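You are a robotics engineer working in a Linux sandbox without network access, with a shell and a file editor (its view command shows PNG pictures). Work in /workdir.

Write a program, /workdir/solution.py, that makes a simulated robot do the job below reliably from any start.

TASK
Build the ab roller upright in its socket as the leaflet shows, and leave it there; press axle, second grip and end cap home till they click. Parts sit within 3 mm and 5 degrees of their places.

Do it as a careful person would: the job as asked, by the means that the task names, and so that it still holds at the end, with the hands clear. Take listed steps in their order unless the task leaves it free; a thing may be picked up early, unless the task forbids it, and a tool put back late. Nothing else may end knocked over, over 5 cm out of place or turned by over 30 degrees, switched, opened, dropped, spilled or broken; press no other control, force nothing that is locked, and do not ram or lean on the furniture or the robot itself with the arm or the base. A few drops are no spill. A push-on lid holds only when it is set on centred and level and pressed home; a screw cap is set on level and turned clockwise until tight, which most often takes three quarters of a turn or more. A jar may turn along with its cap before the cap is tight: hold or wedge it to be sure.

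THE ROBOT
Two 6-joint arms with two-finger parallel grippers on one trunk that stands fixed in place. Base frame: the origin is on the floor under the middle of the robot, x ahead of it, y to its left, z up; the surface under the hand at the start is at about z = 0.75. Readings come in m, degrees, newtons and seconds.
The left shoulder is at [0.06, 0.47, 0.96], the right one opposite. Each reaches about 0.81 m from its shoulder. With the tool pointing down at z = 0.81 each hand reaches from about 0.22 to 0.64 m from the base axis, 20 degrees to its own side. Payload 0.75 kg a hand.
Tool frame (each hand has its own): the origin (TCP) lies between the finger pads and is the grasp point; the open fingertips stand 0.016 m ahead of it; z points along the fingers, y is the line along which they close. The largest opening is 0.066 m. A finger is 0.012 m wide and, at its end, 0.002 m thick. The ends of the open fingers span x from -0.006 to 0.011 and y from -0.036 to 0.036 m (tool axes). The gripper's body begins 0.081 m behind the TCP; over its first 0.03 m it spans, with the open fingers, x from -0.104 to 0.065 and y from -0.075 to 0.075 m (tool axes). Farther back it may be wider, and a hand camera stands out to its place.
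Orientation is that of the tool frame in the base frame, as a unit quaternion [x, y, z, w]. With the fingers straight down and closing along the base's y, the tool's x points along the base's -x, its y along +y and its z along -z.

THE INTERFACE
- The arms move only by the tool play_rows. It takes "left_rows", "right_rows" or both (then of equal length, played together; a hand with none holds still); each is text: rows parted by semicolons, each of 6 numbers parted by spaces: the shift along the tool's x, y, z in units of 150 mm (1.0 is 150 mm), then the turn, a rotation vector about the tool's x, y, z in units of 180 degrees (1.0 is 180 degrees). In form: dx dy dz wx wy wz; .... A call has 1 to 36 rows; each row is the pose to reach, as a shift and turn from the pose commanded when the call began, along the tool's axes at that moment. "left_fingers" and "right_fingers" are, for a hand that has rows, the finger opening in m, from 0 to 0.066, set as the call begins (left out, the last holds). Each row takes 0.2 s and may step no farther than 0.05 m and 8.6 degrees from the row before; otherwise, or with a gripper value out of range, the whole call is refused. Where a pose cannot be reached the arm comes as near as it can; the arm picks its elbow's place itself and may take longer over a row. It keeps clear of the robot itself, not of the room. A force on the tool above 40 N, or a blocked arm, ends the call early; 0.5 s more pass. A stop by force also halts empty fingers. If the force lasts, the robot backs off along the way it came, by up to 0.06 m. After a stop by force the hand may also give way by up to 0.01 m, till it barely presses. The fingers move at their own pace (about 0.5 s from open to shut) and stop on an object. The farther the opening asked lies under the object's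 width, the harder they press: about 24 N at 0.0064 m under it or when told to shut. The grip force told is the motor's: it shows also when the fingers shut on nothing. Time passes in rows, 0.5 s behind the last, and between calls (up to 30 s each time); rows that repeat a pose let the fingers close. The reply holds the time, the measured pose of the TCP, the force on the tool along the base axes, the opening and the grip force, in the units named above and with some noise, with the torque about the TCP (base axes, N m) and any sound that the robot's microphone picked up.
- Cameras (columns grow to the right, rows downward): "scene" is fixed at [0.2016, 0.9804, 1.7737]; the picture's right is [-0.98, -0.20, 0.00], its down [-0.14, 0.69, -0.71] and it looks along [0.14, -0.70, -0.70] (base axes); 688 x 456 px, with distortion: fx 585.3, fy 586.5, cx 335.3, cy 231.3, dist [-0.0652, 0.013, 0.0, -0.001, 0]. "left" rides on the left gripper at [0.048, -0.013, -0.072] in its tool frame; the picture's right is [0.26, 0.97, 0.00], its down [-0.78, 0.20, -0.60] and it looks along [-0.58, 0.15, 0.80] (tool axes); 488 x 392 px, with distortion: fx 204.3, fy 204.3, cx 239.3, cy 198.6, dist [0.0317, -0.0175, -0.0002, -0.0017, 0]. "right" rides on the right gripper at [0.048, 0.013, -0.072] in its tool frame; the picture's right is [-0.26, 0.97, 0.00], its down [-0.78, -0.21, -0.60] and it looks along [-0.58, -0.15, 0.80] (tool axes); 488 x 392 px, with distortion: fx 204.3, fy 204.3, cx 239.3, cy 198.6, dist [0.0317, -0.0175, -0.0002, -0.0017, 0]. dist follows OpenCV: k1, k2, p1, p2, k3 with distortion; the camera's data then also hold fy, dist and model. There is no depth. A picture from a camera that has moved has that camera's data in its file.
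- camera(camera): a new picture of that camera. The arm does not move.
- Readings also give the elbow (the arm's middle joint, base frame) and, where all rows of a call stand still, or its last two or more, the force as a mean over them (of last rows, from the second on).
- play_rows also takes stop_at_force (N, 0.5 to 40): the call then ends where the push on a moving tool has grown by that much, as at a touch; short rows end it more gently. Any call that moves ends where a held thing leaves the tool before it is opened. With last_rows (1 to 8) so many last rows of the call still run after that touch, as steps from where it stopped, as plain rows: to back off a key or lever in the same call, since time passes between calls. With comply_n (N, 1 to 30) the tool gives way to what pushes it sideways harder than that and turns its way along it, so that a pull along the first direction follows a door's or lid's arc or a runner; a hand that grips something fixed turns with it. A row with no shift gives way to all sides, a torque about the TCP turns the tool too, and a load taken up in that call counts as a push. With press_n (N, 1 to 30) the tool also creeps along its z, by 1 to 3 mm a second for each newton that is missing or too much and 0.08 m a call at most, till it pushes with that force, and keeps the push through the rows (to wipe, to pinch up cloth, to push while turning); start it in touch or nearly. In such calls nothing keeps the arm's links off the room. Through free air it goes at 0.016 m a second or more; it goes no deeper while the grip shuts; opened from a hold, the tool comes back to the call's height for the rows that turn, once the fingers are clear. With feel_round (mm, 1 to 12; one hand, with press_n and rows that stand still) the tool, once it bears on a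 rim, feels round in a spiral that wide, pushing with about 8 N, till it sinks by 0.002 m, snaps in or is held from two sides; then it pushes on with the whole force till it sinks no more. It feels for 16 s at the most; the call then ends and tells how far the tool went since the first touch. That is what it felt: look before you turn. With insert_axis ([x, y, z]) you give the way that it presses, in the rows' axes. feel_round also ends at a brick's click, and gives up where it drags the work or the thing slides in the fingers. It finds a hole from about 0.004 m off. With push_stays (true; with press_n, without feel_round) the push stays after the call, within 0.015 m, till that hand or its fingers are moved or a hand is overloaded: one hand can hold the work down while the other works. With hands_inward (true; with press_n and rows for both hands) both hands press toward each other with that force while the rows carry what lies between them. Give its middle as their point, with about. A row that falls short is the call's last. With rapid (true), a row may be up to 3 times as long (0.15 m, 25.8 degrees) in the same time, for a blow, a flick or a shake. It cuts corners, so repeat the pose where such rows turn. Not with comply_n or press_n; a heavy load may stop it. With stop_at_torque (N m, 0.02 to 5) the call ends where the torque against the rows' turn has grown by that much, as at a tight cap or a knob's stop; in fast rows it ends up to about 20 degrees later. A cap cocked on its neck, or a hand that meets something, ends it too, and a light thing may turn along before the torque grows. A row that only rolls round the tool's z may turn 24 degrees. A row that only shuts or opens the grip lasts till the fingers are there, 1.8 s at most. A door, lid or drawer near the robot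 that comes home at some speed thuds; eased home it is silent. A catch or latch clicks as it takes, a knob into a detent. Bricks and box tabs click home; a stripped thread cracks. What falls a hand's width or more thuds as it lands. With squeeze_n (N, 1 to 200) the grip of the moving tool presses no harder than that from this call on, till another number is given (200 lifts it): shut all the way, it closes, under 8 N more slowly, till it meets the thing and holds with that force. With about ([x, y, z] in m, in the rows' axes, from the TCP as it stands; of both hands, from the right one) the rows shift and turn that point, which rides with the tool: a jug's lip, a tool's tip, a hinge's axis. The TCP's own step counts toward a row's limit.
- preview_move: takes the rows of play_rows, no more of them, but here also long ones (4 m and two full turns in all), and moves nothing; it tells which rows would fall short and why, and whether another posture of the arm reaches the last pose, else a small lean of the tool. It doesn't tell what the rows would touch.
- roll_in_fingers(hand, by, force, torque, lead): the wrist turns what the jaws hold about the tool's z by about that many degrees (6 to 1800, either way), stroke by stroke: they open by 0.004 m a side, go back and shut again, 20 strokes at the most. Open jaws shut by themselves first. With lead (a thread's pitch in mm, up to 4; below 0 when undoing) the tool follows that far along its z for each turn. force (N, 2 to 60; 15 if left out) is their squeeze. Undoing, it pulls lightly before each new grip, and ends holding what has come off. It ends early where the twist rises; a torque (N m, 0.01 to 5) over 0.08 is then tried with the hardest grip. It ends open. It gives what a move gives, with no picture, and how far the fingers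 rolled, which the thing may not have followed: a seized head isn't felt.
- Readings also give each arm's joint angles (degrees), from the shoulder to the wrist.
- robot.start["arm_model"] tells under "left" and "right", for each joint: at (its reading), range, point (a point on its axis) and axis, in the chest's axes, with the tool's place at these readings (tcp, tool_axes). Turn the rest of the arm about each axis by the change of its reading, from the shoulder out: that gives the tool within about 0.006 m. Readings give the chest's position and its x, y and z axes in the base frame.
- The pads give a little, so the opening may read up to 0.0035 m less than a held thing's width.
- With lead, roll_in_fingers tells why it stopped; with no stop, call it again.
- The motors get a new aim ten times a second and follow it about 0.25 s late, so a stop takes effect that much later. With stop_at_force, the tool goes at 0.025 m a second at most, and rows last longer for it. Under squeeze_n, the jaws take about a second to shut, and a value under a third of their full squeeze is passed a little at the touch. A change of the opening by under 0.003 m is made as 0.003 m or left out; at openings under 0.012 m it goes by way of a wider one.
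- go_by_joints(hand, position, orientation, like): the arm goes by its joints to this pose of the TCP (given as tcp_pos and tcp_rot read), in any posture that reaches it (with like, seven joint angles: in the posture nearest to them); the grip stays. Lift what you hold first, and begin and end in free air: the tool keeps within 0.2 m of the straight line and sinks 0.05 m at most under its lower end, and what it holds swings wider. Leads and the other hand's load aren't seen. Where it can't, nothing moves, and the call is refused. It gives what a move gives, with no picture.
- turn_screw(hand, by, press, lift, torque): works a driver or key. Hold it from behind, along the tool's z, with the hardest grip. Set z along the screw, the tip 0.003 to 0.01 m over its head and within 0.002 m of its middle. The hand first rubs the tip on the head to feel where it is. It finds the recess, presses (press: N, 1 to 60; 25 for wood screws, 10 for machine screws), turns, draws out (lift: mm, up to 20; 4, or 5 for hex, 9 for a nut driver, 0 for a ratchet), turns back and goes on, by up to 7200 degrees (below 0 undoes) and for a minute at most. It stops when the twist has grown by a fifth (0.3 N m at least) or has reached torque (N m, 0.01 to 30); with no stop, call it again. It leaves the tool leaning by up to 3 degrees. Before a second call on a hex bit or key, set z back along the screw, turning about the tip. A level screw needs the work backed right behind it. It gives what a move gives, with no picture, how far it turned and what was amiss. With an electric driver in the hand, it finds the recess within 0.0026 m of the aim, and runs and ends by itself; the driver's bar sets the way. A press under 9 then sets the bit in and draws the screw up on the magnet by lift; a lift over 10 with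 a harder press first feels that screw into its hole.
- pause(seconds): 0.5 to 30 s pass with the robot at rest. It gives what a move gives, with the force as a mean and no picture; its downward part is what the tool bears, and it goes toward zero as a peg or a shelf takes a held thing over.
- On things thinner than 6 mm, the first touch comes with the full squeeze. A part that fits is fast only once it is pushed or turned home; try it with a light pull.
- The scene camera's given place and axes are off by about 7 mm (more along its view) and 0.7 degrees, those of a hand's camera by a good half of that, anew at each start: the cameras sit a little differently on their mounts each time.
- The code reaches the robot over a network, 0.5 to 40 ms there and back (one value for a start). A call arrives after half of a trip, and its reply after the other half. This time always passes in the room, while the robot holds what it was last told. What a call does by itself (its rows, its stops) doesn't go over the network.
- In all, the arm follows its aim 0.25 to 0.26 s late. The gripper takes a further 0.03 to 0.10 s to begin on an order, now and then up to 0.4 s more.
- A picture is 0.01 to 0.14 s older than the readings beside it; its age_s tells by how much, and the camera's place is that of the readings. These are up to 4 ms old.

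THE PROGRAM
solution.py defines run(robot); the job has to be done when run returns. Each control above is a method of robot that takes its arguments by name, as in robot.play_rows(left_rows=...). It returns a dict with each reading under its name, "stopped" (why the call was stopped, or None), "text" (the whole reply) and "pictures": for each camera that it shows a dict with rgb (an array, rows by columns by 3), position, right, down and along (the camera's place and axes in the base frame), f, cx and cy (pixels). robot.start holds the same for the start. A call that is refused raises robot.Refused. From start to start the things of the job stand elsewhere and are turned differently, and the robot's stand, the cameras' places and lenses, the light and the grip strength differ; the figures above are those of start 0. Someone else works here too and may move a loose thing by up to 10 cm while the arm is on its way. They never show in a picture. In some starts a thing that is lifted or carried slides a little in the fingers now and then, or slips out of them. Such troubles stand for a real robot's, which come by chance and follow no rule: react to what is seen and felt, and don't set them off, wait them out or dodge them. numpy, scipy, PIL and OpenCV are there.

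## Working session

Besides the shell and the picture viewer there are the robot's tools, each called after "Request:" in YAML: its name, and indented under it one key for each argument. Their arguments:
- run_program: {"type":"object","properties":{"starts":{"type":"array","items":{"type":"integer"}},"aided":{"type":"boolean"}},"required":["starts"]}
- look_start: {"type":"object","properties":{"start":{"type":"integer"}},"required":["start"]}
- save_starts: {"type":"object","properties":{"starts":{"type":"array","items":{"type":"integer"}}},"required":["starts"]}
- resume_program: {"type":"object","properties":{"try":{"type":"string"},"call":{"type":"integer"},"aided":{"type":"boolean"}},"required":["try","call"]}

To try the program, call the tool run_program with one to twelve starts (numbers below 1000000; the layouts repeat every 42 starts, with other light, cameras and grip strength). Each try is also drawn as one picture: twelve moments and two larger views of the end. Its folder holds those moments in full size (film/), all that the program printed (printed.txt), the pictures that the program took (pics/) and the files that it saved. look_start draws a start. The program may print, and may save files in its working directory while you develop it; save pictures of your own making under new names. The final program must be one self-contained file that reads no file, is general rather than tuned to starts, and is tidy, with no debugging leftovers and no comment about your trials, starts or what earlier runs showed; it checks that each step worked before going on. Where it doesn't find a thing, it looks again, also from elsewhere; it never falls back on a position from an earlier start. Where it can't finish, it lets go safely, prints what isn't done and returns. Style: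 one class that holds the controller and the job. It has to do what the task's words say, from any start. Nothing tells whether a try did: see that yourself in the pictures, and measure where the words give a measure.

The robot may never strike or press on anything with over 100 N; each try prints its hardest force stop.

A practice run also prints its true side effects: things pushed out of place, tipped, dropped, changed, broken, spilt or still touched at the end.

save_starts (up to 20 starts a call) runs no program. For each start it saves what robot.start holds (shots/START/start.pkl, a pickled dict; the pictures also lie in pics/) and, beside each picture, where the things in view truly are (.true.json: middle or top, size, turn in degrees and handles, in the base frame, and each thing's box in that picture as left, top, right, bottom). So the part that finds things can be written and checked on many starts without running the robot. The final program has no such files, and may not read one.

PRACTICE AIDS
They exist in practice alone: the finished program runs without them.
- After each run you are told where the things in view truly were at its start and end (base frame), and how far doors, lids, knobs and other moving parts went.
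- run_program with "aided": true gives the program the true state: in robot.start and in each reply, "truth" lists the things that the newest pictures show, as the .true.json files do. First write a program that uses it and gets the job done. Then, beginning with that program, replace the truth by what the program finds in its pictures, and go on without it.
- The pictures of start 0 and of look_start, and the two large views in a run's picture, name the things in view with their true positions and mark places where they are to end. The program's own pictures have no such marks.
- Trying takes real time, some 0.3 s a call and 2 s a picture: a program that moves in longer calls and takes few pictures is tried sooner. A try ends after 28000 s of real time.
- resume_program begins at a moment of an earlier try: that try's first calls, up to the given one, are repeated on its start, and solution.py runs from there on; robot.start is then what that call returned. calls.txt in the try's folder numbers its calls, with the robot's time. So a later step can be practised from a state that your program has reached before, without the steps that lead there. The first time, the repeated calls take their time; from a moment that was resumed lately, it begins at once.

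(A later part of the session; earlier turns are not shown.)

```bash
cd /workdir && ls && wc -l src/*.py && cat mk.sh && cat src/a_geom.py
```

```text
an1.py
an2.py
an3.py
an4.py
an5.py
an6.py
an7.py
an8.py
ax.py
ax2.py
axb.py
axc.py
axd.py
axf.py
base.py
core.py
dev.py
dry.py
ed.py
ev.py
fake.py
final.py
g21.py
hv.py
jl.py
kin.py
lay.py
lg.py
mb.py
mb.sh
mk.sh
mont.py
ms.py
mz.py
old
pf.py
pics
poses.pkl
replay.py
runs
shots
sm.py
so.py
so2.py
solution.py
src
st
st.py
start0
t1.py
t2.py
t3.py
t4.py
tr.py
tw.py
v
vis0.py
vw.py
zoom.py
  428 src/a_geom.py
  387 src/b_vision.py
  169 src/c_motion.py
  239 src/d_look.py
  402 src/e_job.py
    4 src/f_run.py
 1629 total
#!/bin/bash
# ./mk.sh            -> final solution.py (self.note lines stripped); ./mk.sh dev.py [more] -> with dev hooks
cd /workdir
{ cat src/a_geom.py; echo; echo; cat src/b_vision.py; echo; echo; cat src/c_motion.py src/d_look.py src/e_*.py src/f_*.py 2>/dev/null; } | python -c "
import sys,re
s=re.sub(r'\n{4,}','\n\n\n',sys.stdin.read()).rstrip()+'\n'
open('core.py','w').write(s)
s=s.replace('    def note(self, *_):\n        pass\n\n','')
open('final.py','w').write(re.sub(r'(?m)^ *self\.note\(.*\n','',s))"
if [ $# -gt 0 ]; then cat core.py "$@" > solution.py; else cp final.py solution.py; fi
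python -c "import ast;ast.parse(open('/workdir/solution.py').read());ast.parse(open('/workdir/final.py').read())" && wc -l final.py
"""Build the twin-wheel ab roller upright in its socket.

The hand cameras first survey the board. The parts have known shapes, so the same
pictures also calibrate each arm's joint offsets and camera mount. Every part is then
picked by the hand that suits it best and lined up over the stack while the other hand
watches from the side. Lengths are in metres, angles in radians, poses are 4 x 4 matrices.
"""
from itertools import product
from types import SimpleNamespace as Record

import cv2
import numpy as np
from scipy.spatial.distance import cdist
from scipy.spatial.transform import Rotation

MM = 0.001
DEG = np.pi / 180
X, Y, Z = np.eye(3)

# ---------------------------------------------------------------- the robot

SIDES = {"left": 1, "right": -1}
SHOULDER = np.array([0.06, 0.47, 0.96])
STAND = [(0.105, -0.2, -0.05), (0.065, -0.05, 0.18)]  # an arm's foot, as drums (radius, low, high) about the shoulder
BONE = 0.05  # the radius of the upper arm and the forearm
UPPER_ARM, FOREARM, HAND, CROOK = 0.30583, 0.30009, 0.19976, 11.207 * DEG
JOINT_LOW = np.array([-110, -70, 27, -168, 13, -168]) * DEG
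JOINT_HIGH = np.array([110, 68.5, 160, 168, 102, 168]) * DEG
# How far a joint rests off its command under gravity, and to either side of that by friction:
# a fixed amount, and an amount for each metre of leverage that the hand's weight has on the joint.
JOINT_SAG = np.array([[0, 0.2, -0.2, 0, 0, 0], [0, -2.4, -0.8, -2.3, -1.4, 0]]) * DEG
JOINT_PLAY = np.array([[0.13, 0, 0.2, 0.15, 0.18, 0.05], [0, 1.45, 0.4, 0, 0, 0]]) * DEG
JOINT_STIFFNESS = np.array([43, 265, 227, 78, 37, 10.0])  # N m / rad
WIDE_OPEN = 0.066
PARKING = np.array([0.25, 0.55, 1.05])
# How far off things may be: an arm's joint readings and camera mount, and a single picture beyond that.
ARM_DOUBT = np.r_[np.array([0.6, 0.6, 0.6, 3, 3, 3]) * DEG, [1 * MM] * 3, [0.3 * DEG] * 3]
VIEW_DOUBT = np.repeat([0.25 * MM, 0.06 * DEG], 3)

# Tool-frame geometry in mm. For a finger, y counts outward from its pad.
FINGER_EDGE = np.array([(13.03, 11.8, -6.01), (8.67, 0.36, 17.56), (-1.18, -0.05, 16.56),
                        (-20.74, 5.31, -38.14)]) * MM - Z * MM
FINGER_HULL = np.array([(-4, -1.5, 18), (10, -1.5, 18), (-4, 3, 18), (10, 3, 18), (-31, 1, -62),
                        (20, 0, -62), (22, 32, -34), (23, 38, -50), (25, 32, -70), (-22, 36, -36)]) * MM
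FINGER_BALLS = np.array([(7.5, 1, 15, 1.5), (-1.5, 1, 15, 1.5), (6, 4, 6, 4), (-1, 4, 6, 4), (4, 7, -6, 8),
                         (-3, 7, -6, 8), (0, 11, -22, 14), (-2, 17, -40, 20), (-4, 19, -60, 25)]) * MM
FINGER_FLAT, FLAT_TILT = np.array([12.5, 0, -5]) * MM, 79.5 * DEG  # a spot on their flat side; the tilt that levels it
BODY_BALLS = np.array([(0, -56, -98, 32), (0, -20, -102, 30), (0, 20, -102, 30), (0, 56, -98, 32),
                       (0, 0, -140, 42), (0, 0, -190, 45), (-45, 0, -118, 26), (-85, 0, -118, 36),
                       (56, 0, -82, 26)]) * MM

# ---------------------------------------------------------------- the kit

TABLE_Z, BOARD_Z = 0.750, 0.762
NOTHING, DARK, STEEL, WOOD, ORANGE, YELLOW, RED = range(7)

# Every part is turned about its z axis: a list of (material, closed profile of (r, z) in mm).
SHAPES = {
    "socket": [(WOOD, [(18.8, 0), (31.9, 0), (31.9, 33.8), (18.8, 33.8)])],
    "stack": [(DARK, [(0, 0), (17.1, 0), (17.1, 96), (17.4, 100), (0, 100)])],
    "axle": [(STEEL, [(0, 0), (4.7, 0), (6, 1.3), (6, 45), (8, 45), (8, 184.5), (5.7, 187), (0, 187)])],
    "guard": [(DARK, [(9.8, 0), (26.1, 0), (27, 0.9), (27, 11.1), (26.1, 12), (9.8, 12), (8.3, 10.5), (8.3, 1.5)])],
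    "wheel": [(ORANGE, [(8.5, 0), (19, 0), (19, 28), (8.5, 28)]),
              (ORANGE, [(55, 0.7), (65.8, 0.7), (65.8, 27.3), (55, 27.3)]),
              (DARK, [(65.8, 0.7), (71.7, 0), (75.2, 4.6), (75.2, 23.4), (71.7, 28), (65.8, 27.3)])],
    "spacer": [(YELLOW, [(9.8, 0), (15.5, 0), (15.5, 16), (9.8, 16), (8.3, 14.5), (8.3, 1.5)])],
    "grip": [(DARK, [(0, 0), (17.1, 0), (17.1, 86), (14, 86), (14, 95), (12.5, 97), (0, 97)])],
    "cap": [(RED, [(0, 0), (17.1, 0), (17.1, 12.1), (15.2, 14), (0, 14)])],
}
SHAPES["filled socket"] = SHAPES["socket"] + SHAPES["stack"]
LYING = ("axle", "grip")
# The leaflet's steps: the part and the height of its lower end above the board.
STEPS = [("axle", 0.0558), ("guard", 0.100), ("wheel", 0.112), ("spacer", 0.140),
         ("wheel", 0.156), ("guard", 0.184), ("grip", 0.1975), ("cap", 0.2838)]
PRESSED = ("axle", "grip", "cap")
FIRST_WHEEL = STEPS[2]
MOST_ACTIONS, MOST_MISHAPS = 70, 12
# How a part may be held: its width (mm), spots (mm) given as a height on its axis and the tool's x and z there,
# and tilts of the tool against the part's axis (degrees). Earlier spots and tilts are preferred.
HOLDS = {"axle": (16, [(110, 0, 4), (125, 0, 4), (110, 3, 11), (150, 3, 11), (70, 3, 11)],
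                  (70, 60, 80, 50, 90, 100, 115, 130)),
         "guard": (54, [(9, 3, 11)], (35, 40, 30, 25, 45, 20, 5, -10)),
         "wheel": (38, [(24, 3, 10)], (40, 35, 45, 30, 50, 25, 20, 5)),
         "spacer": (31, [(11, 3, 11)], (30, 35, 40, 20, 45, 10, -5)),
         "grip": (34, [(55, 0, 5), (45, 0, 5), (68, 0, 5), (50, 3, 11), (72, 3, 13), (25, 3, 13), (55, 3, 14)],
                  (70, 60, 80, 50, 90, 100, 110, 120, 40, 130, 140)),
         "cap": (34.6, [(9, 3, 11)], (30, 35, 40, 20, 45, 10, -5))}
HOVER, HEADROOM, RETREAT = 0.06, 0.028, 0.06  # above a loose part, above the stack, and back from it
# The board and what is fixed to it, in its own frame: origin at the socket, x away from the robot.
BOARD_MIDDLE, BOARD_HALF = np.array([-0.02, 0, -0.006]), np.array([0.13, 0.37, 0.006])
FIXTURES = [((0.065, -0.14, 0.011), (0.008, 0.008, 0.012)), ((-0.112, 0.035, 0.011), (0.017, 0.006, 0.012)),
            ((-0.112, -0.06, 0.011), (0.017, 0.006, 0.012))]
TABLE_FRONT = -0.175
CRADLE = np.array([-0.111, 0.005, 0.018])
LEAFLET_HALF, LEAFLET_SLOPE = np.array([0.141, 0.21, 0.05]), 70 * DEG

# How far a fit may move a part that lies flat: along and about the base's axes.
RESTING = np.array([0.03, 0.03, 0.05 * MM, 0.02 * DEG, 0.02 * DEG, 0])
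LEANING = np.array([MM, MM, 0.05 * MM, DEG, DEG, 0])  # the same for the stack, which is loose in its socket
# How a part looks from above: its material, the height of that, and the radii (mm) of it and of its surroundings.
LOOKS = {"filled socket": (WOOD, 0.792, (21, 30), (46, 60)), "wheel": (ORANGE, 0.789, (56, 64), (69, 78)),
         "guard": (DARK, 0.771, (12, 26), (34, 42)), "spacer": (YELLOW, 0.775, (8, 15), (26, 34)),
         "cap": (RED, 0.772, (0, 16), (28, 38))}

CONVINCING = 0.45  # the share of its outline that has to show for a part to count as seen
CELL = 0.002
GRID = np.stack(np.meshgrid(np.arange(0.14, 0.84, CELL), np.arange(-0.7, 0.7, CELL), indexing="ij"), -1)


# ---------------------------------------------------------------- geometry

def unit(v):
    return v / np.maximum(np.linalg.norm(v, axis=-1, keepdims=True), 1e-12)


def shift(offset):
    offset = np.asarray(offset, float)
    pose = np.tile(np.eye(4), offset.shape[:-1] + (1, 1))
    pose[..., :3, 3] = offset
    return pose


def turn(axis, angle):
    """Pose(s) turned about a coordinate axis."""
    angle = np.asarray(angle, float)
    i, j = (np.argmax(axis) + 1) % 3, (np.argmax(axis) + 2) % 3
    pose = np.tile(np.eye(4), angle.shape + (1, 1))
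    pose[..., i, i] = pose[..., j, j] = np.cos(angle)
    pose[..., j, i] = np.sin(angle)
    pose[..., i, j] = -np.sin(angle)
    return pose


def pose_of(position, axes):
    pose = shift(position)
    pose[..., :3, :3] = axes
    return pose


def twist(motion, pivot):
    """The pose change for a shift and a rotation vector about a pivot."""
    return pose_of(pivot + motion[:3], Rotation.from_rotvec(motion[3:]).as_matrix()) @ shift(-pivot)


def apply(pose, points):
    return points @ np.swapaxes(pose[..., :3, :3], -1, -2) + (
        pose[:3, 3] if pose.ndim == 2 else pose[..., None, :3, 3])


def local(pose, points):
    return (points - pose[:3, 3]) @ pose[:3, :3]


def lattice(*axes):
    return np.stack(np.meshgrid(*axes, indexing="ij"), -1).reshape(-1, len(axes))


def ramp(value, zero, one):
    return np.clip((value - zero) / (one - zero), 0, 1)


def wrap(angle, period=2 * np.pi):
    return (angle + period / 2) % period - period / 2


def heading(v):
    return np.arctan2(v[..., 1], v[..., 0])


def motion_between(start, end):
    """The shift and the rotation vector that lead from one pose to another."""
    return np.r_[end[:3, 3] - start[:3, 3], Rotation.from_matrix(end[:3, :3] @ start[:3, :3].T).as_rotvec()]


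def pose_gap(start, end):
    """How far apart two poses are, with a degree counting as about a millimetre."""
    return np.linalg.norm(motion_between(start, end) * np.repeat([1, 0.05], 3))


def line(start, end, stride):
    """Poses along the straight way, without the first."""
    count = int(pose_gap(start, end) / stride) + 1
    return np.array([twist(motion_between(start, end) * (k + 1) / count, start[:3, 3]) @ start for k in range(count)])


def from_overhead(poses):
    """For each pose, stations on the way straight down to it."""
    return shift(np.outer([HOVER, 0.025, 0], Z)) @ poses[:, None]


def without(things, *unwanted):
    return [thing for thing in things if not any(thing is other for other in unwanted)]


# ---------------------------------------------------------------- kinematics

def links(arm, q):
    """Frames at the shoulder, the elbow, the wrist and the tool."""
    base = shift(arm.shoulder) @ turn(Z, q[..., 0])
    elbow = base @ turn(Y, q[..., 1] + CROOK) @ shift(UPPER_ARM * Z) @ turn(Y, q[..., 2] - CROOK)
    wrist = elbow @ shift(FOREARM * Z) @ turn(Z, q[..., 3]) @ turn(Y, q[..., 4])
    return base, elbow, wrist, wrist @ shift(HAND * Z) @ turn(Z, q[..., 5])


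def forward(arm, q):
    return links(arm, q)[3]


def inverse(arm, tool):
    """Joint angles for tool poses, with the elbow up and the wrist bent forward."""
    wrist = tool[..., :3, 3] - HAND * tool[..., :3, 2] - arm.shoulder
    cosine = ((wrist ** 2).sum(-1) - UPPER_ARM ** 2 - FOREARM ** 2) / (2 * UPPER_ARM * FOREARM)
    bend = np.arccos(np.clip(cosine, -1, 1))
    lean = (np.arctan2(np.hypot(wrist[..., 0], wrist[..., 1]), wrist[..., 2])
            - np.arctan2(FOREARM * np.sin(bend), UPPER_ARM + FOREARM * np.cos(bend)))
    m = turn(Y, -lean - bend) @ turn(Z, -heading(wrist)) @ tool
    return np.stack([heading(wrist), lean - CROOK, bend + CROOK, heading(m[..., 2]),
                     np.arccos(np.clip(m[..., 2, 2], -1, 1)), np.arctan2(m[..., 2, 1], -m[..., 2, 0])], -1)


def jacobian(arm, q):
    base, elbow, wrist, tool = links(arm, q)
    joints = [(base, 2), (base, 1), (elbow, 1), (elbow, 2), (wrist, 1), (wrist, 2)]
    return np.array([np.r_[np.cross(f[:3, k], tool[:3, 3] - f[:3, 3]), f[:3, k]] for f, k in joints]).T


def sag_and_play(arm, q):
    leverage = -jacobian(arm, q)[2]
    return JOINT_SAG[0] + JOINT_SAG[1] * leverage, JOINT_PLAY[0] + JOINT_PLAY[1] * np.abs(leverage)


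def joint_signs(arm):
    """The left arm's readings are mirrored."""
    return np.where([1, 0, 0, 1, 0, 1], -arm.side, 1)


def joint_offsets(arm):
    return (arm.moved * ARM_DOUBT)[:6]


def joints(arm):
    """The true joint angles, as far as the arm is calibrated."""
    return arm.q + joint_offsets(arm)


def tool_pose(arm):
    return forward(arm, joints(arm))


def mount(arm):
    """The camera's pose in the tool frame."""
    return twist((arm.moved * ARM_DOUBT)[6:], arm.stated_mount[:3, 3]) @ shift(arm.camera_offset) @ arm.stated_mount


def spaced(arm, start, end, stride, eased=False):
    """Postures between two others, without the first, that move the tool by at most a stride each."""
    tools = forward(arm, np.linspace(start, end, 9))
    turns = Rotation.from_matrix(np.swapaxes(tools[:-1, :3, :3], 1, 2) @ tools[1:, :3, :3]).magnitude()
    length = 8 * max(np.linalg.norm(np.diff(tools[:, :3, 3], axis=0), axis=1).max(), 0.33 * turns.max(),
                     0.03 * np.abs(end - start).max())
    paces = np.ones(int(length / stride) + 1)
    if eased:
        paces = np.convolve(paces, np.ones(3))
    return start + np.outer(np.cumsum(paces) / paces.sum(), end - start)


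def effort(change):
    return np.linalg.norm(change * [1, 1, 1, 0.4, 0.5, 0.2], axis=-1)


def within_limits(q, leeway=0.0):
    return ((q > JOINT_LOW - leeway) & (q < JOINT_HIGH + leeway)).all(-1)


def strain(q):
    """How awkward postures are: 0 when easy, infinite when out of reach."""
    cost = (2 * ramp(q[..., 2], 55 * DEG, 27 * DEG) ** 2 + 2 * ramp(q[..., 4], 30 * DEG, 13 * DEG) ** 2
            + ramp(np.abs(q[..., [3, 5]]).max(-1), 145 * DEG, 168 * DEG) + 0.1 * np.abs(q[..., [3, 5]]).sum(-1))
    return np.where(within_limits(q), cost, np.inf)


def arm_balls(arm, q, opening):
    """Balls that cover the arm: centres (postures, balls, 3) and radii. The fingers come first."""
    base, elbow, wrist, tool = links(arm, np.atleast_2d(q))
    finger = FINGER_BALLS + [0, opening / 2, 0, 0]
    hand = np.vstack([finger, finger * [1, -1, 1, 1], BODY_BALLS])
    u = np.linspace(0.1, 1, 5)[:, None]
    bones = [a[:, None, :3, 3] * (1 - u) + b[:, None, :3, 3] * u for a, b in ((wrist, elbow), (base, elbow))]
    return np.concatenate([apply(tool, hand[:, :3])] + bones, 1), np.r_[hand[:, 3], np.full(10, BONE)]


# ---------------------------------------------------------------- parts

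PLATFORM = shift([-0.315, 0, 0.333]), np.array([0.5, 1, 0.5])


def segments(kind, height=0.0):
    """A part's profile as rows of r0, z0, r1, z1, material."""
    return np.array([[*(np.array(profile[k - 1] + profile[k]) * MM + [0, height, 0, height]), material]
                     for material, profile in SHAPES[kind] for k in range(len(profile))])


def new_part(kind, pose):
    profile = segments(kind)
    radius, length = profile[:, :2].max(0)
    return Record(kind=kind, pose=pose, profile=profile, radius=radius, length=length,
                  drums=[(radius, 0.0, length)], pivot=Z * length / 2, carrier=None, ends_known=False)


def add_to(stack, kind, height):
    profile = segments(kind, height)
    radius, top = profile[:, :2].max(0)
    stack.profile, stack.drums = np.vstack([stack.profile, profile]), stack.drums + [(radius, height, top)]
    stack.radius, stack.length = stack.profile[:, :2].max(0)


def stack_before(seat, pose):
    """The stack as it is just before the part with this seat goes on."""
    stack = new_part("stack", pose)
    stack.pivot = np.zeros(3)
    for kind, height in STEPS:
        if height < seat:
            add_to(stack, kind, height)
    return stack


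def holds(kind):
    """Tool poses in a part's frame, up to a turn about its axis, each with a cost."""
    _, spots, tilts = HOLDS[kind]
    return [(shift(Z * height * MM) @ turn(Y, np.pi - tilt * DEG) @ turn(Z, roll) @ shift([-x * MM, 0, -z * MM]),
             0.2 * i + (0.1 if kind in LYING else 0.4) * k)
            for i, (height, x, z) in enumerate(spots) for k, tilt in enumerate(tilts)
            for roll in ((0, np.pi) if kind in LYING else (0,))]


def width(part):
    return HOLDS[part.kind][0] * MM


def has_hold(arm, part):
    return -0.005 < arm.opening - width(part) < 0.003


def gape(part):
    """How wide the fingers open around a part."""
    return min(WIDE_OPEN, width(part) + (0.011 if part.kind == "grip" else 0.014))


def resting_pose(part, tool):
    """How a held part would rest on a level surface, centred over the origin. A long one has the tool above it."""
    axis = part.pose[:3, 2]
    level, height = (unit(axis * [1, 1, 0] + 1e-6 * X), part.radius) if part.kind in LYING else (Z, part.length / 2)
    axes = Rotation.align_vectors([level], [axis])[0].as_matrix() @ part.pose[:3, :3]
    roll = heading(-axes[2]) - heading(tool[:3, 2] @ part.pose[:3, :3]) if part.kind in LYING else 0
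    return pose_of(Z * height, axes) @ turn(Z, roll) @ shift(-Z * part.length / 2)


def extent(part):
    return max(part.radius, part.length / 2)


def middle(part):
    return apply(part.pose, Z * part.length / 2)


def lies_flat(part):
    return abs(part.pose[2, 3] - BOARD_Z) < 0.004 and part.pose[2, 2] > np.cos(4 * DEG)


def part_balls(part):
    """Balls that roughly fill a part, in its own frame: centres and one radius."""
    radius = min(part.radius, part.length / 2)
    u = np.linspace(0, 1, 16)
    out = part.radius - radius
    return np.c_[out * np.cos(2 * np.pi * u), out * np.sin(2 * np.pi * u),
                 radius + u * (part.length - 2 * radius)], radius


def outside(excess):
    """Signed distance from how far a point lies beyond each pair of faces."""
    return np.linalg.norm(np.maximum(excess, 0), axis=-1) + np.minimum(excess.max(-1), 0)


def part_distance(part, points):
    p = local(part.pose, points)
    r, z = np.hypot(p[..., 0], p[..., 1]), p[..., 2]
    return np.min([outside(np.stack([r - radius, np.maximum(low - z, z - high)], -1))
                   for radius, low, high in part.drums], 0)


def box_distance(box, points):
    pose, half = box
    return outside(np.abs(local(pose, points)) - half)


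def ray_hits(part, eye, rays):
    """Depth and material where rays from the eye first meet a part."""
    o, rays = local(part.pose, eye), rays @ part.pose[:3, :3]
    depth, material = np.full(len(rays), np.inf), np.zeros(len(rays), int)
    away = o - Z * part.length / 2
    near = away @ away - (rays @ away) ** 2 < part.radius ** 2 + part.length ** 2 / 4
    if near.any():
        dx, dy, dz = rays[near].T[..., None]
        r0, z0, r1, z1, stuff = part.profile.T
        flat = np.abs(z1 - z0) < 1e-9
        slope = (r1 - r0) / np.where(flat, 1, z1 - z0)
        girth = r0 + slope * (o[2] - z0)
        a = dx ** 2 + dy ** 2 - (slope * dz) ** 2
        b = o[0] * dx + o[1] * dy - girth * slope * dz
        with np.errstate(all="ignore"):
            root = np.sqrt(b * b - a * (o[0] ** 2 + o[1] ** 2 - girth ** 2))
            t = (z0 - o[2]) / dz
            r = np.hypot(o[0] + t * dx, o[1] + t * dy)
            hits = np.where(flat & (t > 0) & ((r - r0) * (r - r1) <= 0), t, np.inf)
            for t in ((-b - root) / a, (-b + root) / a):
                z = o[2] + t * dz
                hits = np.minimum(hits, np.where(~flat & (t > 0) & ((z - z0) * (z - z1) <= 0), t, np.inf))
        depth[near] = hits.min(1)
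        material[near] = np.where(np.isfinite(depth[near]), stuff[hits.argmin(1)], NOTHING)
    return depth, material


def cast(parts, eye, rays):
    depth, material = np.array([ray_hits(part, eye, rays) for part in parts]).transpose(1, 0, 2)
    first = depth.argmin(0), np.arange(len(rays))
    return depth[first], material[first].astype(int)
```

```bash
cd /workdir && cat src/e_job.py
```

```text
    # ------------------------------------------------------------ planning

    def rate(self, arm, tools, opening, obstacles):
        """The cost of each of several ways, given as tool poses (ways, stations); infinite where it can't be taken."""
        postures = inverse(arm, tools)
        cost = strain(postures).max(1) + 0.5 * np.abs(np.diff(postures, axis=1)).sum(1).max(-1) ** 2
        cost[cost > 7] = np.inf
        good = np.flatnonzero(np.isfinite(cost))
        if len(good):
            room = self.clearance(arm, postures[good].reshape(-1, 6), opening, obstacles).reshape(len(good), -1).min(1)
            cost[good] += np.where(room > 0.002, 4 * ramp(room, 0.016, 0) ** 2, np.inf)
        return cost

    def pick_pose(self, arm, part, hold, obstacles):
        """The best tool pose for taking a part with a given hold, and its cost."""
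        angles = np.arange(45, 360, 90) * DEG if part.kind == "wheel" else np.arange(0, 360, 10) * DEG
        if part.kind in LYING:
            angles = heading(-part.pose[2, :3]) + np.arange(-60, 61, 3) * DEG
        tools = part.pose @ turn(Z, angles) @ hold
        lean = tools[:, 2, 1]
        tools = tools @ shift(np.outer(0.005 * lean, Y))  # the lower finger keeps close to the part, and so off the table
        cost = self.rate(arm, from_overhead(tools), gape(part), obstacles) + 6 * lean ** 2
        return tools[cost.argmin()], cost.min()

    def place_angle(self, arm, hold, opening, high, low, obstacles):
        """The best turn about the stack for lowering a hold from one height to another, and its cost."""
        angles = np.arange(0, 360, 6) * DEG
        tools = self.stack.pose @ turn(Z, angles)[:, None] @ shift(np.outer(np.linspace(high, low, 4), Z)) @ hold
        tools = np.concatenate([tools, tools[:, -1:] @ shift(-Z * RETREAT)], 1)
        cost = self.rate(arm, tools, opening, obstacles)
        return angles[cost.argmin()], cost.min()

    def fitting_angle(self, arm, part, hold, seat):
        """The same for fitting a part. Only the long parts have to be held all the way down."""
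        stack = stack_before(seat, self.stack.pose)
        obstacles = without(self.parts, part) + [stack] if part.kind in LYING else []
        return self.place_angle(arm, hold, gape(part), stack.length + HEADROOM, seat, obstacles)

    def fitting_holds(self, part, seat):
        """The hands and holds with which a part can be fitted, cheapest first: (cost, arm, hold)."""
        ways = [(cost + self.fitting_angle(arm, part, hold, seat)[1], arm, hold)
                for arm, (hold, cost) in product(self.arms, holds(part.kind))]
        return sorted([way for way in ways if way[0] < np.inf], key=lambda way: way[0])

    def plan(self, part, ways, obstacles):
        """Of the given hands and holds, the best for taking a part from where it lies."""
        best = Record(cost=np.inf)
        for cost, arm, hold in ways:
            if cost < best.cost:
                tool, picking = self.pick_pose(arm, part, hold, obstacles)
                if cost + picking < best.cost:
                    best = Record(cost=cost + picking, arm=arm, tool=tool)
        return best

    def resting_places(self, part, arm, tool, nearest):
        """Free poses, at least so far from the socket, where a hand could lay a part down; cheapest first."""
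        spots = apply(self.board, lattice(np.arange(-0.135, 0.11, 0.015), np.arange(-0.36, 0.361, 0.015), [0]))
        inset = self.inset(spots)
        room = np.min([part_distance(other, spots + Z * 0.01) for other in without(self.parts, part)]
                      + [box_distance(box, spots + Z * 0.01) for box in self.boxes], 0) - extent(part)
        away = np.linalg.norm(spots - self.board[:3, 3], axis=1)
        keep = (inset > min(extent(part) + 0.008, 0.045)) & (room > 0.012) & (away > nearest)
        angles = np.arange(0, 360, 20) * DEG
        poses = (shift(spots[keep])[:, None] @ turn(Z, angles) @ resting_pose(part, tool)).reshape(-1, 4, 4)
        cost = np.repeat((2 * ramp(room, 0.06, 0.012) + 10 * np.abs(away - 0.19) + ramp(inset, 0.07, 0.02))[keep], len(angles))
        drawn = self.random.permutation(len(poses))[:1200]
        poses, cost = poses[drawn], cost[drawn]
        cost += self.rate(arm, from_overhead(poses @ np.linalg.inv(part.pose) @ tool), gape(part), without(self.parts, part))
        return [(cost[k], poses[k]) for k in np.argsort(cost) if cost[k] < np.inf]

    def detour(self, part, ways, obstacles, direct):
        """A way to move a part to where it is easier to take than the direct cost says, or None."""
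        best, least = None, np.inf
        for arm in self.arms:
            plan = self.plan(part, [(cost, arm, hold) for hold, cost in holds(part.kind)], without(self.parts, part))
            places = self.resting_places(part, arm, plan.tool, 0.1) if plan.cost < np.inf else []
            for cost, pose in places[:20] + places[20:220:5]:
                if plan.cost + cost + 2 * ways[0][0] + 2 > least:
                    break
                onward = self.plan(new_part(part.kind, pose), ways, obstacles).cost
                if onward < direct - 2 and plan.cost + cost + 2 * onward < least:
                    best, least = Record(**vars(plan), goal=pose, onward=onward), plan.cost + cost + 2 * onward
        self.note("detour", part, direct, least, best and (best.arm.name, round(best.cost, 1), round(best.onward, 1), local(self.board, best.goal[:3, 3])))
        return best

    # ------------------------------------------------------------ handling

    def pick(self, part, plan):
        """Take a part and lift it."""
        arm, hold = plan.arm, np.linalg.inv(part.pose) @ plan.tool
        self.note("pick", part, arm, plan.cost, np.arccos(-hold[2, 2]) / DEG, inverse(arm, plan.tool) / DEG)
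        self.travel(arm, inverse(arm, shift(Z * HOVER) @ plan.tool))
        for height in (HOVER, HOVER / 2):
            self.slide(arm, shift(Z * height) @ part.pose @ hold)
            view = self.shoot(arm)
            score = self.refit(part, [view], rough=height == HOVER and part.kind != "axle")
            self.note("show", [view], [part])
            self.note("hover", part, score, (plan.tool, part.pose @ hold))
            if score < CONVINCING or pose_gap(part.pose @ hold, plan.tool) > 0.012:
                raise RuntimeError(f"the {part.kind} is not where it was")
        self.set_fingers(arm, gape(part))
        self.slide(arm, shift(Z * 0.002) @ part.pose @ hold, 0.005)
        self.settle(arm, part.pose @ hold, 1.3 * MM)
        self.set_fingers(arm, 0)
        self.note("shut", arm.opening, (part.pose @ hold, tool_pose(arm)))
        if not has_hold(arm, part):
            raise RuntimeError(f"the fingers missed the {part.kind}")
        arm.load, arm.grasp = part, np.linalg.inv(hold)
        arm.grasp[1, 3] = 0
        self.slide(arm, shift(Z * HOVER) @ part.pose @ hold)

    def let_go(self, arm, away):
        """Open the fingers and draw them back to a pose."""
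        part, arm.load = arm.load, None
        self.set_fingers(arm, gape(part))
        self.slide(arm, away, 0.008)
        self.set_fingers(arm, WIDE_OPEN)

    def lay_down(self, arm, pose):
        tool = pose @ np.linalg.inv(arm.grasp)
        self.travel(arm, inverse(arm, shift(Z * HOVER) @ tool))
        self.slide(arm, shift(Z * 0.002) @ tool, 0.006)
        self.settle(arm, tool, 2 * MM, 2)
        self.let_go(arm, shift(Z * HOVER) @ tool)

    def watch(self, arm, high, low, postures, crosswise=False):
        """Bring a hand to where it sees a stretch of the stack from the side, clear of the other arm's postures.

        It looks along the line on which the other's fingers close, or else across its own present line of sight.
        """
        other = self.other(arm)
        target = apply(self.stack.pose, Z * (0.7 * high + 0.3 * low))
        facing = (4 * unit(np.cross(Z, target - (tool_pose(arm) @ mount(arm))[:3, 3])) if crosswise
                  else 2 * forward(other, postures[0])[:3, 1])
        options, sights = self.vantages(arm, target, 0.15, 0.33, (0, 40), 12000)
        cameras, eyes, sights = forward(arm, options) @ mount(arm), target - sights, unit(sights)
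        sight = apply(self.stack.pose, lattice([-0.02, 0.02], [-0.02, 0.02], np.linspace(low - 0.06, high + 0.04, 8)))
        shown = sample(arm.window, pixel(arm.lens, apply(np.linalg.inv(cameras), sight))).mean(1)
        centres, radii = arm_balls(other, postures, WIDE_OPEN)
        passage = np.min([(cdist(target + u * (eyes - target), centres[0]) - radii).min(1) for u in (0.3, 0.5, 0.7)], 0)
        cost = (0.5 * strain(options) + 0.1 * effort(options - arm.q) + 12 * np.linalg.norm(eyes - target, axis=1)
                - np.abs(sights @ facing) + 2 * np.abs(sights[:, 2] + 0.35) - 3 * shown + 3 * ramp(passage, 0.02, 0))
        centres, radii = centres.reshape(-1, 3), np.tile(radii, len(postures))
        for k in np.argsort(cost):
            (own,), sizes = arm_balls(arm, options[k], WIDE_OPEN)
            if (cdist(own, centres) - radii - sizes[:, None]).min() > 0.04:
                self.note("watch", sights[k], np.linalg.norm(eyes[k] - target), float(shown[k]), float(sights[k] @ unit(facing)))
                return self.travel(arm, options[k])
        raise RuntimeError("there is no place to watch from")

    def pictures(self, arms):
        """A picture from each of these hands, each free to shift a little in a fit."""
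        return [loosen(self.shoot(arm), 4 * VIEW_DOUBT) for arm in arms]

    def measure(self, arm, earlier=()):
        """Find the held part in the fingers, and return the stack's pose as this arm reckons it."""
        part, stack, views, tool = arm.load, self.stack, self.pictures(self.arms) + list(earlier), tool_pose(arm)
        own = views[arm is self.arms[1]]
        reckoned = own.pose
        adjust(views, [stack, self.socket], self.parts, [loosen(stack, LEANING)] + views, (8, 5))
        expected = own.pose @ np.linalg.inv(reckoned) @ part.pose
        steps, fits = np.repeat([MM, MM / extent(part)], 3), []
        part.carrier = own
        for wide in (False, True):
            part.pose = expected
            if wide:
                search(views, part, self.parts, tool[:3, :3], np.r_[0.012, 0, 0.012, 0, 16 * DEG, 0], 2 * steps)
            search(views, part, self.parts, tool[:3, :3], steps * [2, 1, 2, 0, 2, 0], 0.5 * steps)
            fits.append((agreement(views, part, self.parts)[0] - 0.03 * wide, part.pose))
        part.pose = max(fits, key=lambda fit: fit[0])[1]
        loosen(part, np.r_[2 * MM, 0.7 * MM, 2 * MM, 1.5 * DEG, 3 * DEG, 1.5 * DEG], tool[:3, :3])
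        adjust(views, [part, stack, self.socket], self.parts, [part, stack] + views, (4, 3, 2, 2))
        part.carrier = None
        correction = reckoned @ np.linalg.inv(own.pose)
        self.note("show", views, [part, stack])
        self.note("measure", (stack.pose, part.pose), "slid", (arm.grasp, np.linalg.inv(tool) @ correction @ part.pose), stack.pose[:2, 2] / DEG, np.array([agreement([v], p, self.parts)[0] for p in (part, stack) for v in (own, *without(views, own))]), "%.2f" % (fits[1][0] - fits[0][0]))
        if min(agreement(views, thing, self.parts)[0] for thing in (part, stack)) < 0.4:
            raise RuntimeError(f"the {part.kind} cannot be made out over the stack")
        arm.grasp = np.linalg.inv(tool) @ correction @ part.pose
        part.pose = tool @ arm.grasp
        return correction @ stack.pose

    def went_on(self, arm):
        """Whether the held part has entered the top of the stack."""
        grasp = arm.grasp
        offset = local(self.measure(arm), arm.load.pose[:3, 3])
        arm.grasp = grasp
        return offset[2] < self.stack.length - 0.0035 and np.hypot(*offset[:2]) < 0.004

    def press(self, arm, pose, axis, most=36):
        """Push down the stack's axis toward a tool pose, ever harder, until it clicks or the fingers slide."""
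        trim = np.zeros(6)
        for force in range(3, most + 1, 3):
            height = axis @ (tool_pose(arm) - pose)[:3, 3]
            goal = inverse(arm, shift(axis * height) @ pose)
            if self.clicked or height < -0.005 or pose_gap(tool_pose(arm), forward(arm, goal)) > 0.007:
                break
            sag, play = sag_and_play(arm, goal)
            speeds = jacobian(arm, goal)
            trim += 0.5 * (goal - joints(arm))
            push = speeds[:3].T @ (-force * axis) / JOINT_STIFFNESS
            self.play(arm, [goal - joint_offsets(arm) + sag + push + trim] * 3)
            self.note("press", force, (pose, tool_pose(arm)), arm.force, self.clicked)
        self.play(arm, np.linspace(arm.command, arm.q + sag_and_play(arm, arm.q)[0], 5)[1:])

    def thread(self, arm, seat):
        """Line the held part up over the stack, lower it to its seat and let go."""
        part, top, base = arm.load, self.stack.length, self.stack.pose
        angle, cost = self.fitting_angle(arm, part, np.linalg.inv(arm.grasp), seat)
        if cost == np.inf:
            raise RuntimeError(f"the {part.kind} sits badly in the fingers")

        def at(height):
            return base @ shift(np.multiply.outer(height, Z)) @ turn(Z, angle) @ np.linalg.inv(arm.grasp)

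        self.travel(arm, inverse(arm, at(top + HEADROOM)))
        self.note("over", cost, arm.q / DEG)
        watcher, postures = self.other(arm), inverse(arm, at(np.linspace(top + HEADROOM, seat, 4)))
        self.watch(watcher, top, seat, postures)
        base = self.measure(arm)
        for _ in range(4):
            self.slide(arm, at(top + 0.008), 0.005)
            earlier = self.pictures([watcher])
            self.watch(watcher, top, seat, postures, crosswise=True)
            before, base = at(top), self.measure(arm, earlier)
            if pose_gap(before, at(top)) < 0.005:
                self.settle(arm, at(top + 0.003))
                self.slide(arm, at(top - 0.008), 0.003)
                self.settle(arm, at(top - 0.008), 2.5 * MM, 2)
                if self.went_on(arm):
                    break
        else:
            raise RuntimeError(f"the {part.kind} did not go on")
        self.threaded = part
        heights = np.arange(seat, top, 0.002)
        room = self.clearance(arm, inverse(arm, at(heights)), gape(part), [self.stack])
        lowest = max([seat + 0.002, *(heights[room < 0.001] + 0.002)])
        for height in np.linspace(top - 0.008, lowest, int((top - lowest) / 0.04) + 2)[1:]:
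            self.slide(arm, at(height), 0.005)
            self.settle(arm, at(height), 2 * MM, 2)
            self.note("lower", height, (at(height), tool_pose(arm)), arm.force)
        if part.kind in PRESSED:
            self.press(arm, at(seat), base[:3, 2])
        self.let_go(arm, tool_pose(arm) @ shift(-Z * RETREAT))

    def seat_gap(self, part, seat):
        """How far above its seat a part sits on the stack, or None if it is not there."""
        views, stack = self.pictures(self.arms), self.stack
        part.pose = stack.pose @ shift(Z * seat)
        adjust(views, [stack, self.socket], self.parts, [loosen(stack, LEANING)] + views, (6, 4, 2))
        for height in np.arange(seat, stack.length + 0.01, 0.03):
            part.pose = stack.pose @ shift(Z * height)
            search(views, part, self.parts, stack.pose[:3, :3], np.r_[0, 0, 0.02, 0, 0, 0], np.full(6, 0.5 * MM))
            score = self.refit(part, views)
            self.note("show", views, [part, stack])
            self.note("seated", (stack.pose @ shift(Z * seat), part.pose), score, stack.pose[:2, 2] / DEG)
            if score > CONVINCING - 0.15 * self.clicked:
                return local(stack.pose, part.pose[:3, 3])[2] - seat
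        return None

    def push_home(self, part, seat):
        """Press on a part's top with the flat of the closed fingers, or on a ring's with a fingertip each side of the axle."""
        tilt, spot, opening, force = ((FLAT_TILT, FINGER_FLAT, 0, 36) if part.kind in PRESSED
                                      else (45 * DEG, FINGER_EDGE[1], 0.023, 9))
        hold = shift(Z * part.length) @ turn(Y, np.pi - tilt) @ shift(-spot)
        height = local(self.stack.pose, part.pose[:3, 3])[2]
        self.park_both()
        (angle, cost), arm = min(((self.place_angle(arm, hold, opening, height + HEADROOM, seat, []), arm)
                                  for arm in self.arms), key=lambda option: option[0][1])
        if cost == np.inf:
            raise RuntimeError(f"the top of the {part.kind} is out of reach")
        above, touching, home = (self.stack.pose @ shift(Z * h) @ turn(Z, angle) @ hold
                                 for h in (height + HEADROOM, height + 0.003, seat))
        self.note("push", arm, cost, inverse(arm, home) / DEG)
        self.set_fingers(arm, opening)
        self.travel(arm, inverse(arm, above @ shift(-Z * RETREAT)))
        self.slide(arm, above, 0.008)
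        self.watch(self.other(arm), seat + part.length, seat, inverse(arm, np.array([above, home])))
        self.slide(arm, touching, 0.005)
        self.settle(arm, touching)
        self.press(arm, home, self.stack.pose[:3, 2], force)
        self.slide(arm, shift(Z * 0.012) @ touching, 0.005)
        self.slide(arm, tool_pose(arm) @ shift(-Z * RETREAT))
        self.set_fingers(arm, WIDE_OPEN)

    # ------------------------------------------------------------ the job

    def loose(self, kind):
        """The listed parts of a kind, nearest to the socket first."""
        return sorted([part for part in self.parts if part.kind == kind],
                      key=lambda part: part_distance(self.socket, middle(part)))

    def prepare(self, part, seat):
        """A plan for taking a part when its turn has come. Returns None after moving it to a better place."""
        if part.kind in LYING and not part.ends_known:
            self.tell_ends(part)
        ways = self.fitting_holds(part, seat)
        if not ways:
            raise RuntimeError("the socket is out of reach")
        obstacles = without(self.parts, part) + [stack_before(seat, self.stack.pose)]
        plan = self.plan(part, ways, obstacles)
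        detour = plan.cost > ways[0][0] + 5 and self.detour(part, ways, obstacles, plan.cost)
        if detour:
            self.pick(part, detour)
            self.lay_down(detour.arm, detour.goal)
            return None
        if plan.cost == np.inf:
            raise RuntimeError(f"the {part.kind} cannot be got at")
        return plan

    def fetch(self, kind, seat):
        """Put the next part on the stack. Before the first wheel, move what would be hard to get at under it."""
        self.park_both()
        for name, height in self.steps[::-1] if self.steps[0] == FIRST_WHEEL else self.steps[:1]:
            if not self.loose(name):
                raise RuntimeError(f"the {name} is not in sight")
            plan = self.prepare(self.loose(name)[0], height)
            if plan is None:
                return
        self.pick(self.loose(kind)[0], plan)
        self.thread(plan.arm, seat)

    def finish(self, part, seat):
        """See that the part on the stack is home, and push it there if it is not."""
        for pushes in range(3):
            if pushes:
                self.push_home(part, seat)
            gap = self.seat_gap(part, seat)
            if gap is None:
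                raise RuntimeError(f"the {part.kind} is not on the stack")
            if self.clicked if part.kind in PRESSED else gap < 0.0025:
                add_to(self.stack, *self.steps.pop(0))
                self.parts, self.threaded, self.clicked = without(self.parts, part), None, False
                self.in_doubt = self.steps[:1] == [FIRST_WHEEL]
                return
        raise RuntimeError(f"the {part.kind} is not home")

    def withdraw(self, arm):
        """Draw a hand back from whatever it was at. It keeps only a part that it holds well and that is not on the stack."""
        if arm.load is self.threaded or arm.load and not has_hold(arm, arm.load):
            arm.load = None
        if not arm.load and arm.opening < 0.06:
            self.set_fingers(arm, min(WIDE_OPEN, max(0.03, arm.opening + 0.012)))
        tool = tool_pose(arm)
        if tool[2, 3] < BOARD_Z + HOVER:
            self.slide(arm, shift(Z * (BOARD_Z + HOVER + 0.02 - tool[2, 3])) @ tool, 0.008)
        elif self.stack and np.hypot(*local(self.stack.pose, tool[:3, 3])[:2]) < 0.03:
            self.slide(arm, shift(Z * 0.02) @ tool if arm.load else tool @ shift(-Z * RETREAT), 0.005)
        if not arm.load:
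            self.set_fingers(arm, WIDE_OPEN)

    def clear_hands(self):
        """After a mishap, lay down what is still held and get both hands out of the way."""
        for arm in sorted(self.arms, key=lambda arm: not arm.load):
            self.withdraw(arm)
        for arm in sorted(self.arms, key=lambda arm: bool(arm.load)):
            if arm.load:
                places = self.resting_places(arm.load, arm, tool_pose(arm), 0.1)
                if not places:
                    raise RuntimeError(f"there is no place to lay the {arm.load.kind} down")
                self.lay_down(arm, places[0][1])
            self.park(arm)
            self.anchor(arm)

    def advance(self):
        """Do the next thing that the job needs."""
        kind, seat = self.steps[0]
        if not self.surveyed:
            self.survey()
        elif self.in_doubt:
            self.look_around()
        elif self.threaded:
            self.finish(self.threaded, seat)
        else:
            self.fetch(kind, seat)

    def attempt(self, action):
        """Whether an action went without a mishap."""
        try:
            action()
        except (RuntimeError, self.robot.Refused) as mishap:
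            print(f"Mishap: {mishap}.")
            self.note("trouble", mishap)
            return False
        return True

    def build(self):
        for arm in self.arms:
            self.anchor(arm)
        mishaps = 0
        for _ in range(MOST_ACTIONS):
            if self.steps and mishaps < MOST_MISHAPS and not self.attempt(self.advance):
                mishaps, self.in_doubt = mishaps + 1, True
                if not any(self.attempt(self.clear_hands) for _ in range(4)):
                    break
        self.attempt(self.park_both)
        if self.steps:
            print("Not done. Still to be fitted:", ", ".join(kind for kind, _ in self.steps))
        elif self.stack.pose[2, 2] < np.cos(3 * DEG):
            print("Not done. The roller is built, but leans in its socket.")
        else:
            print("The roller is built and stands in its socket.")
```

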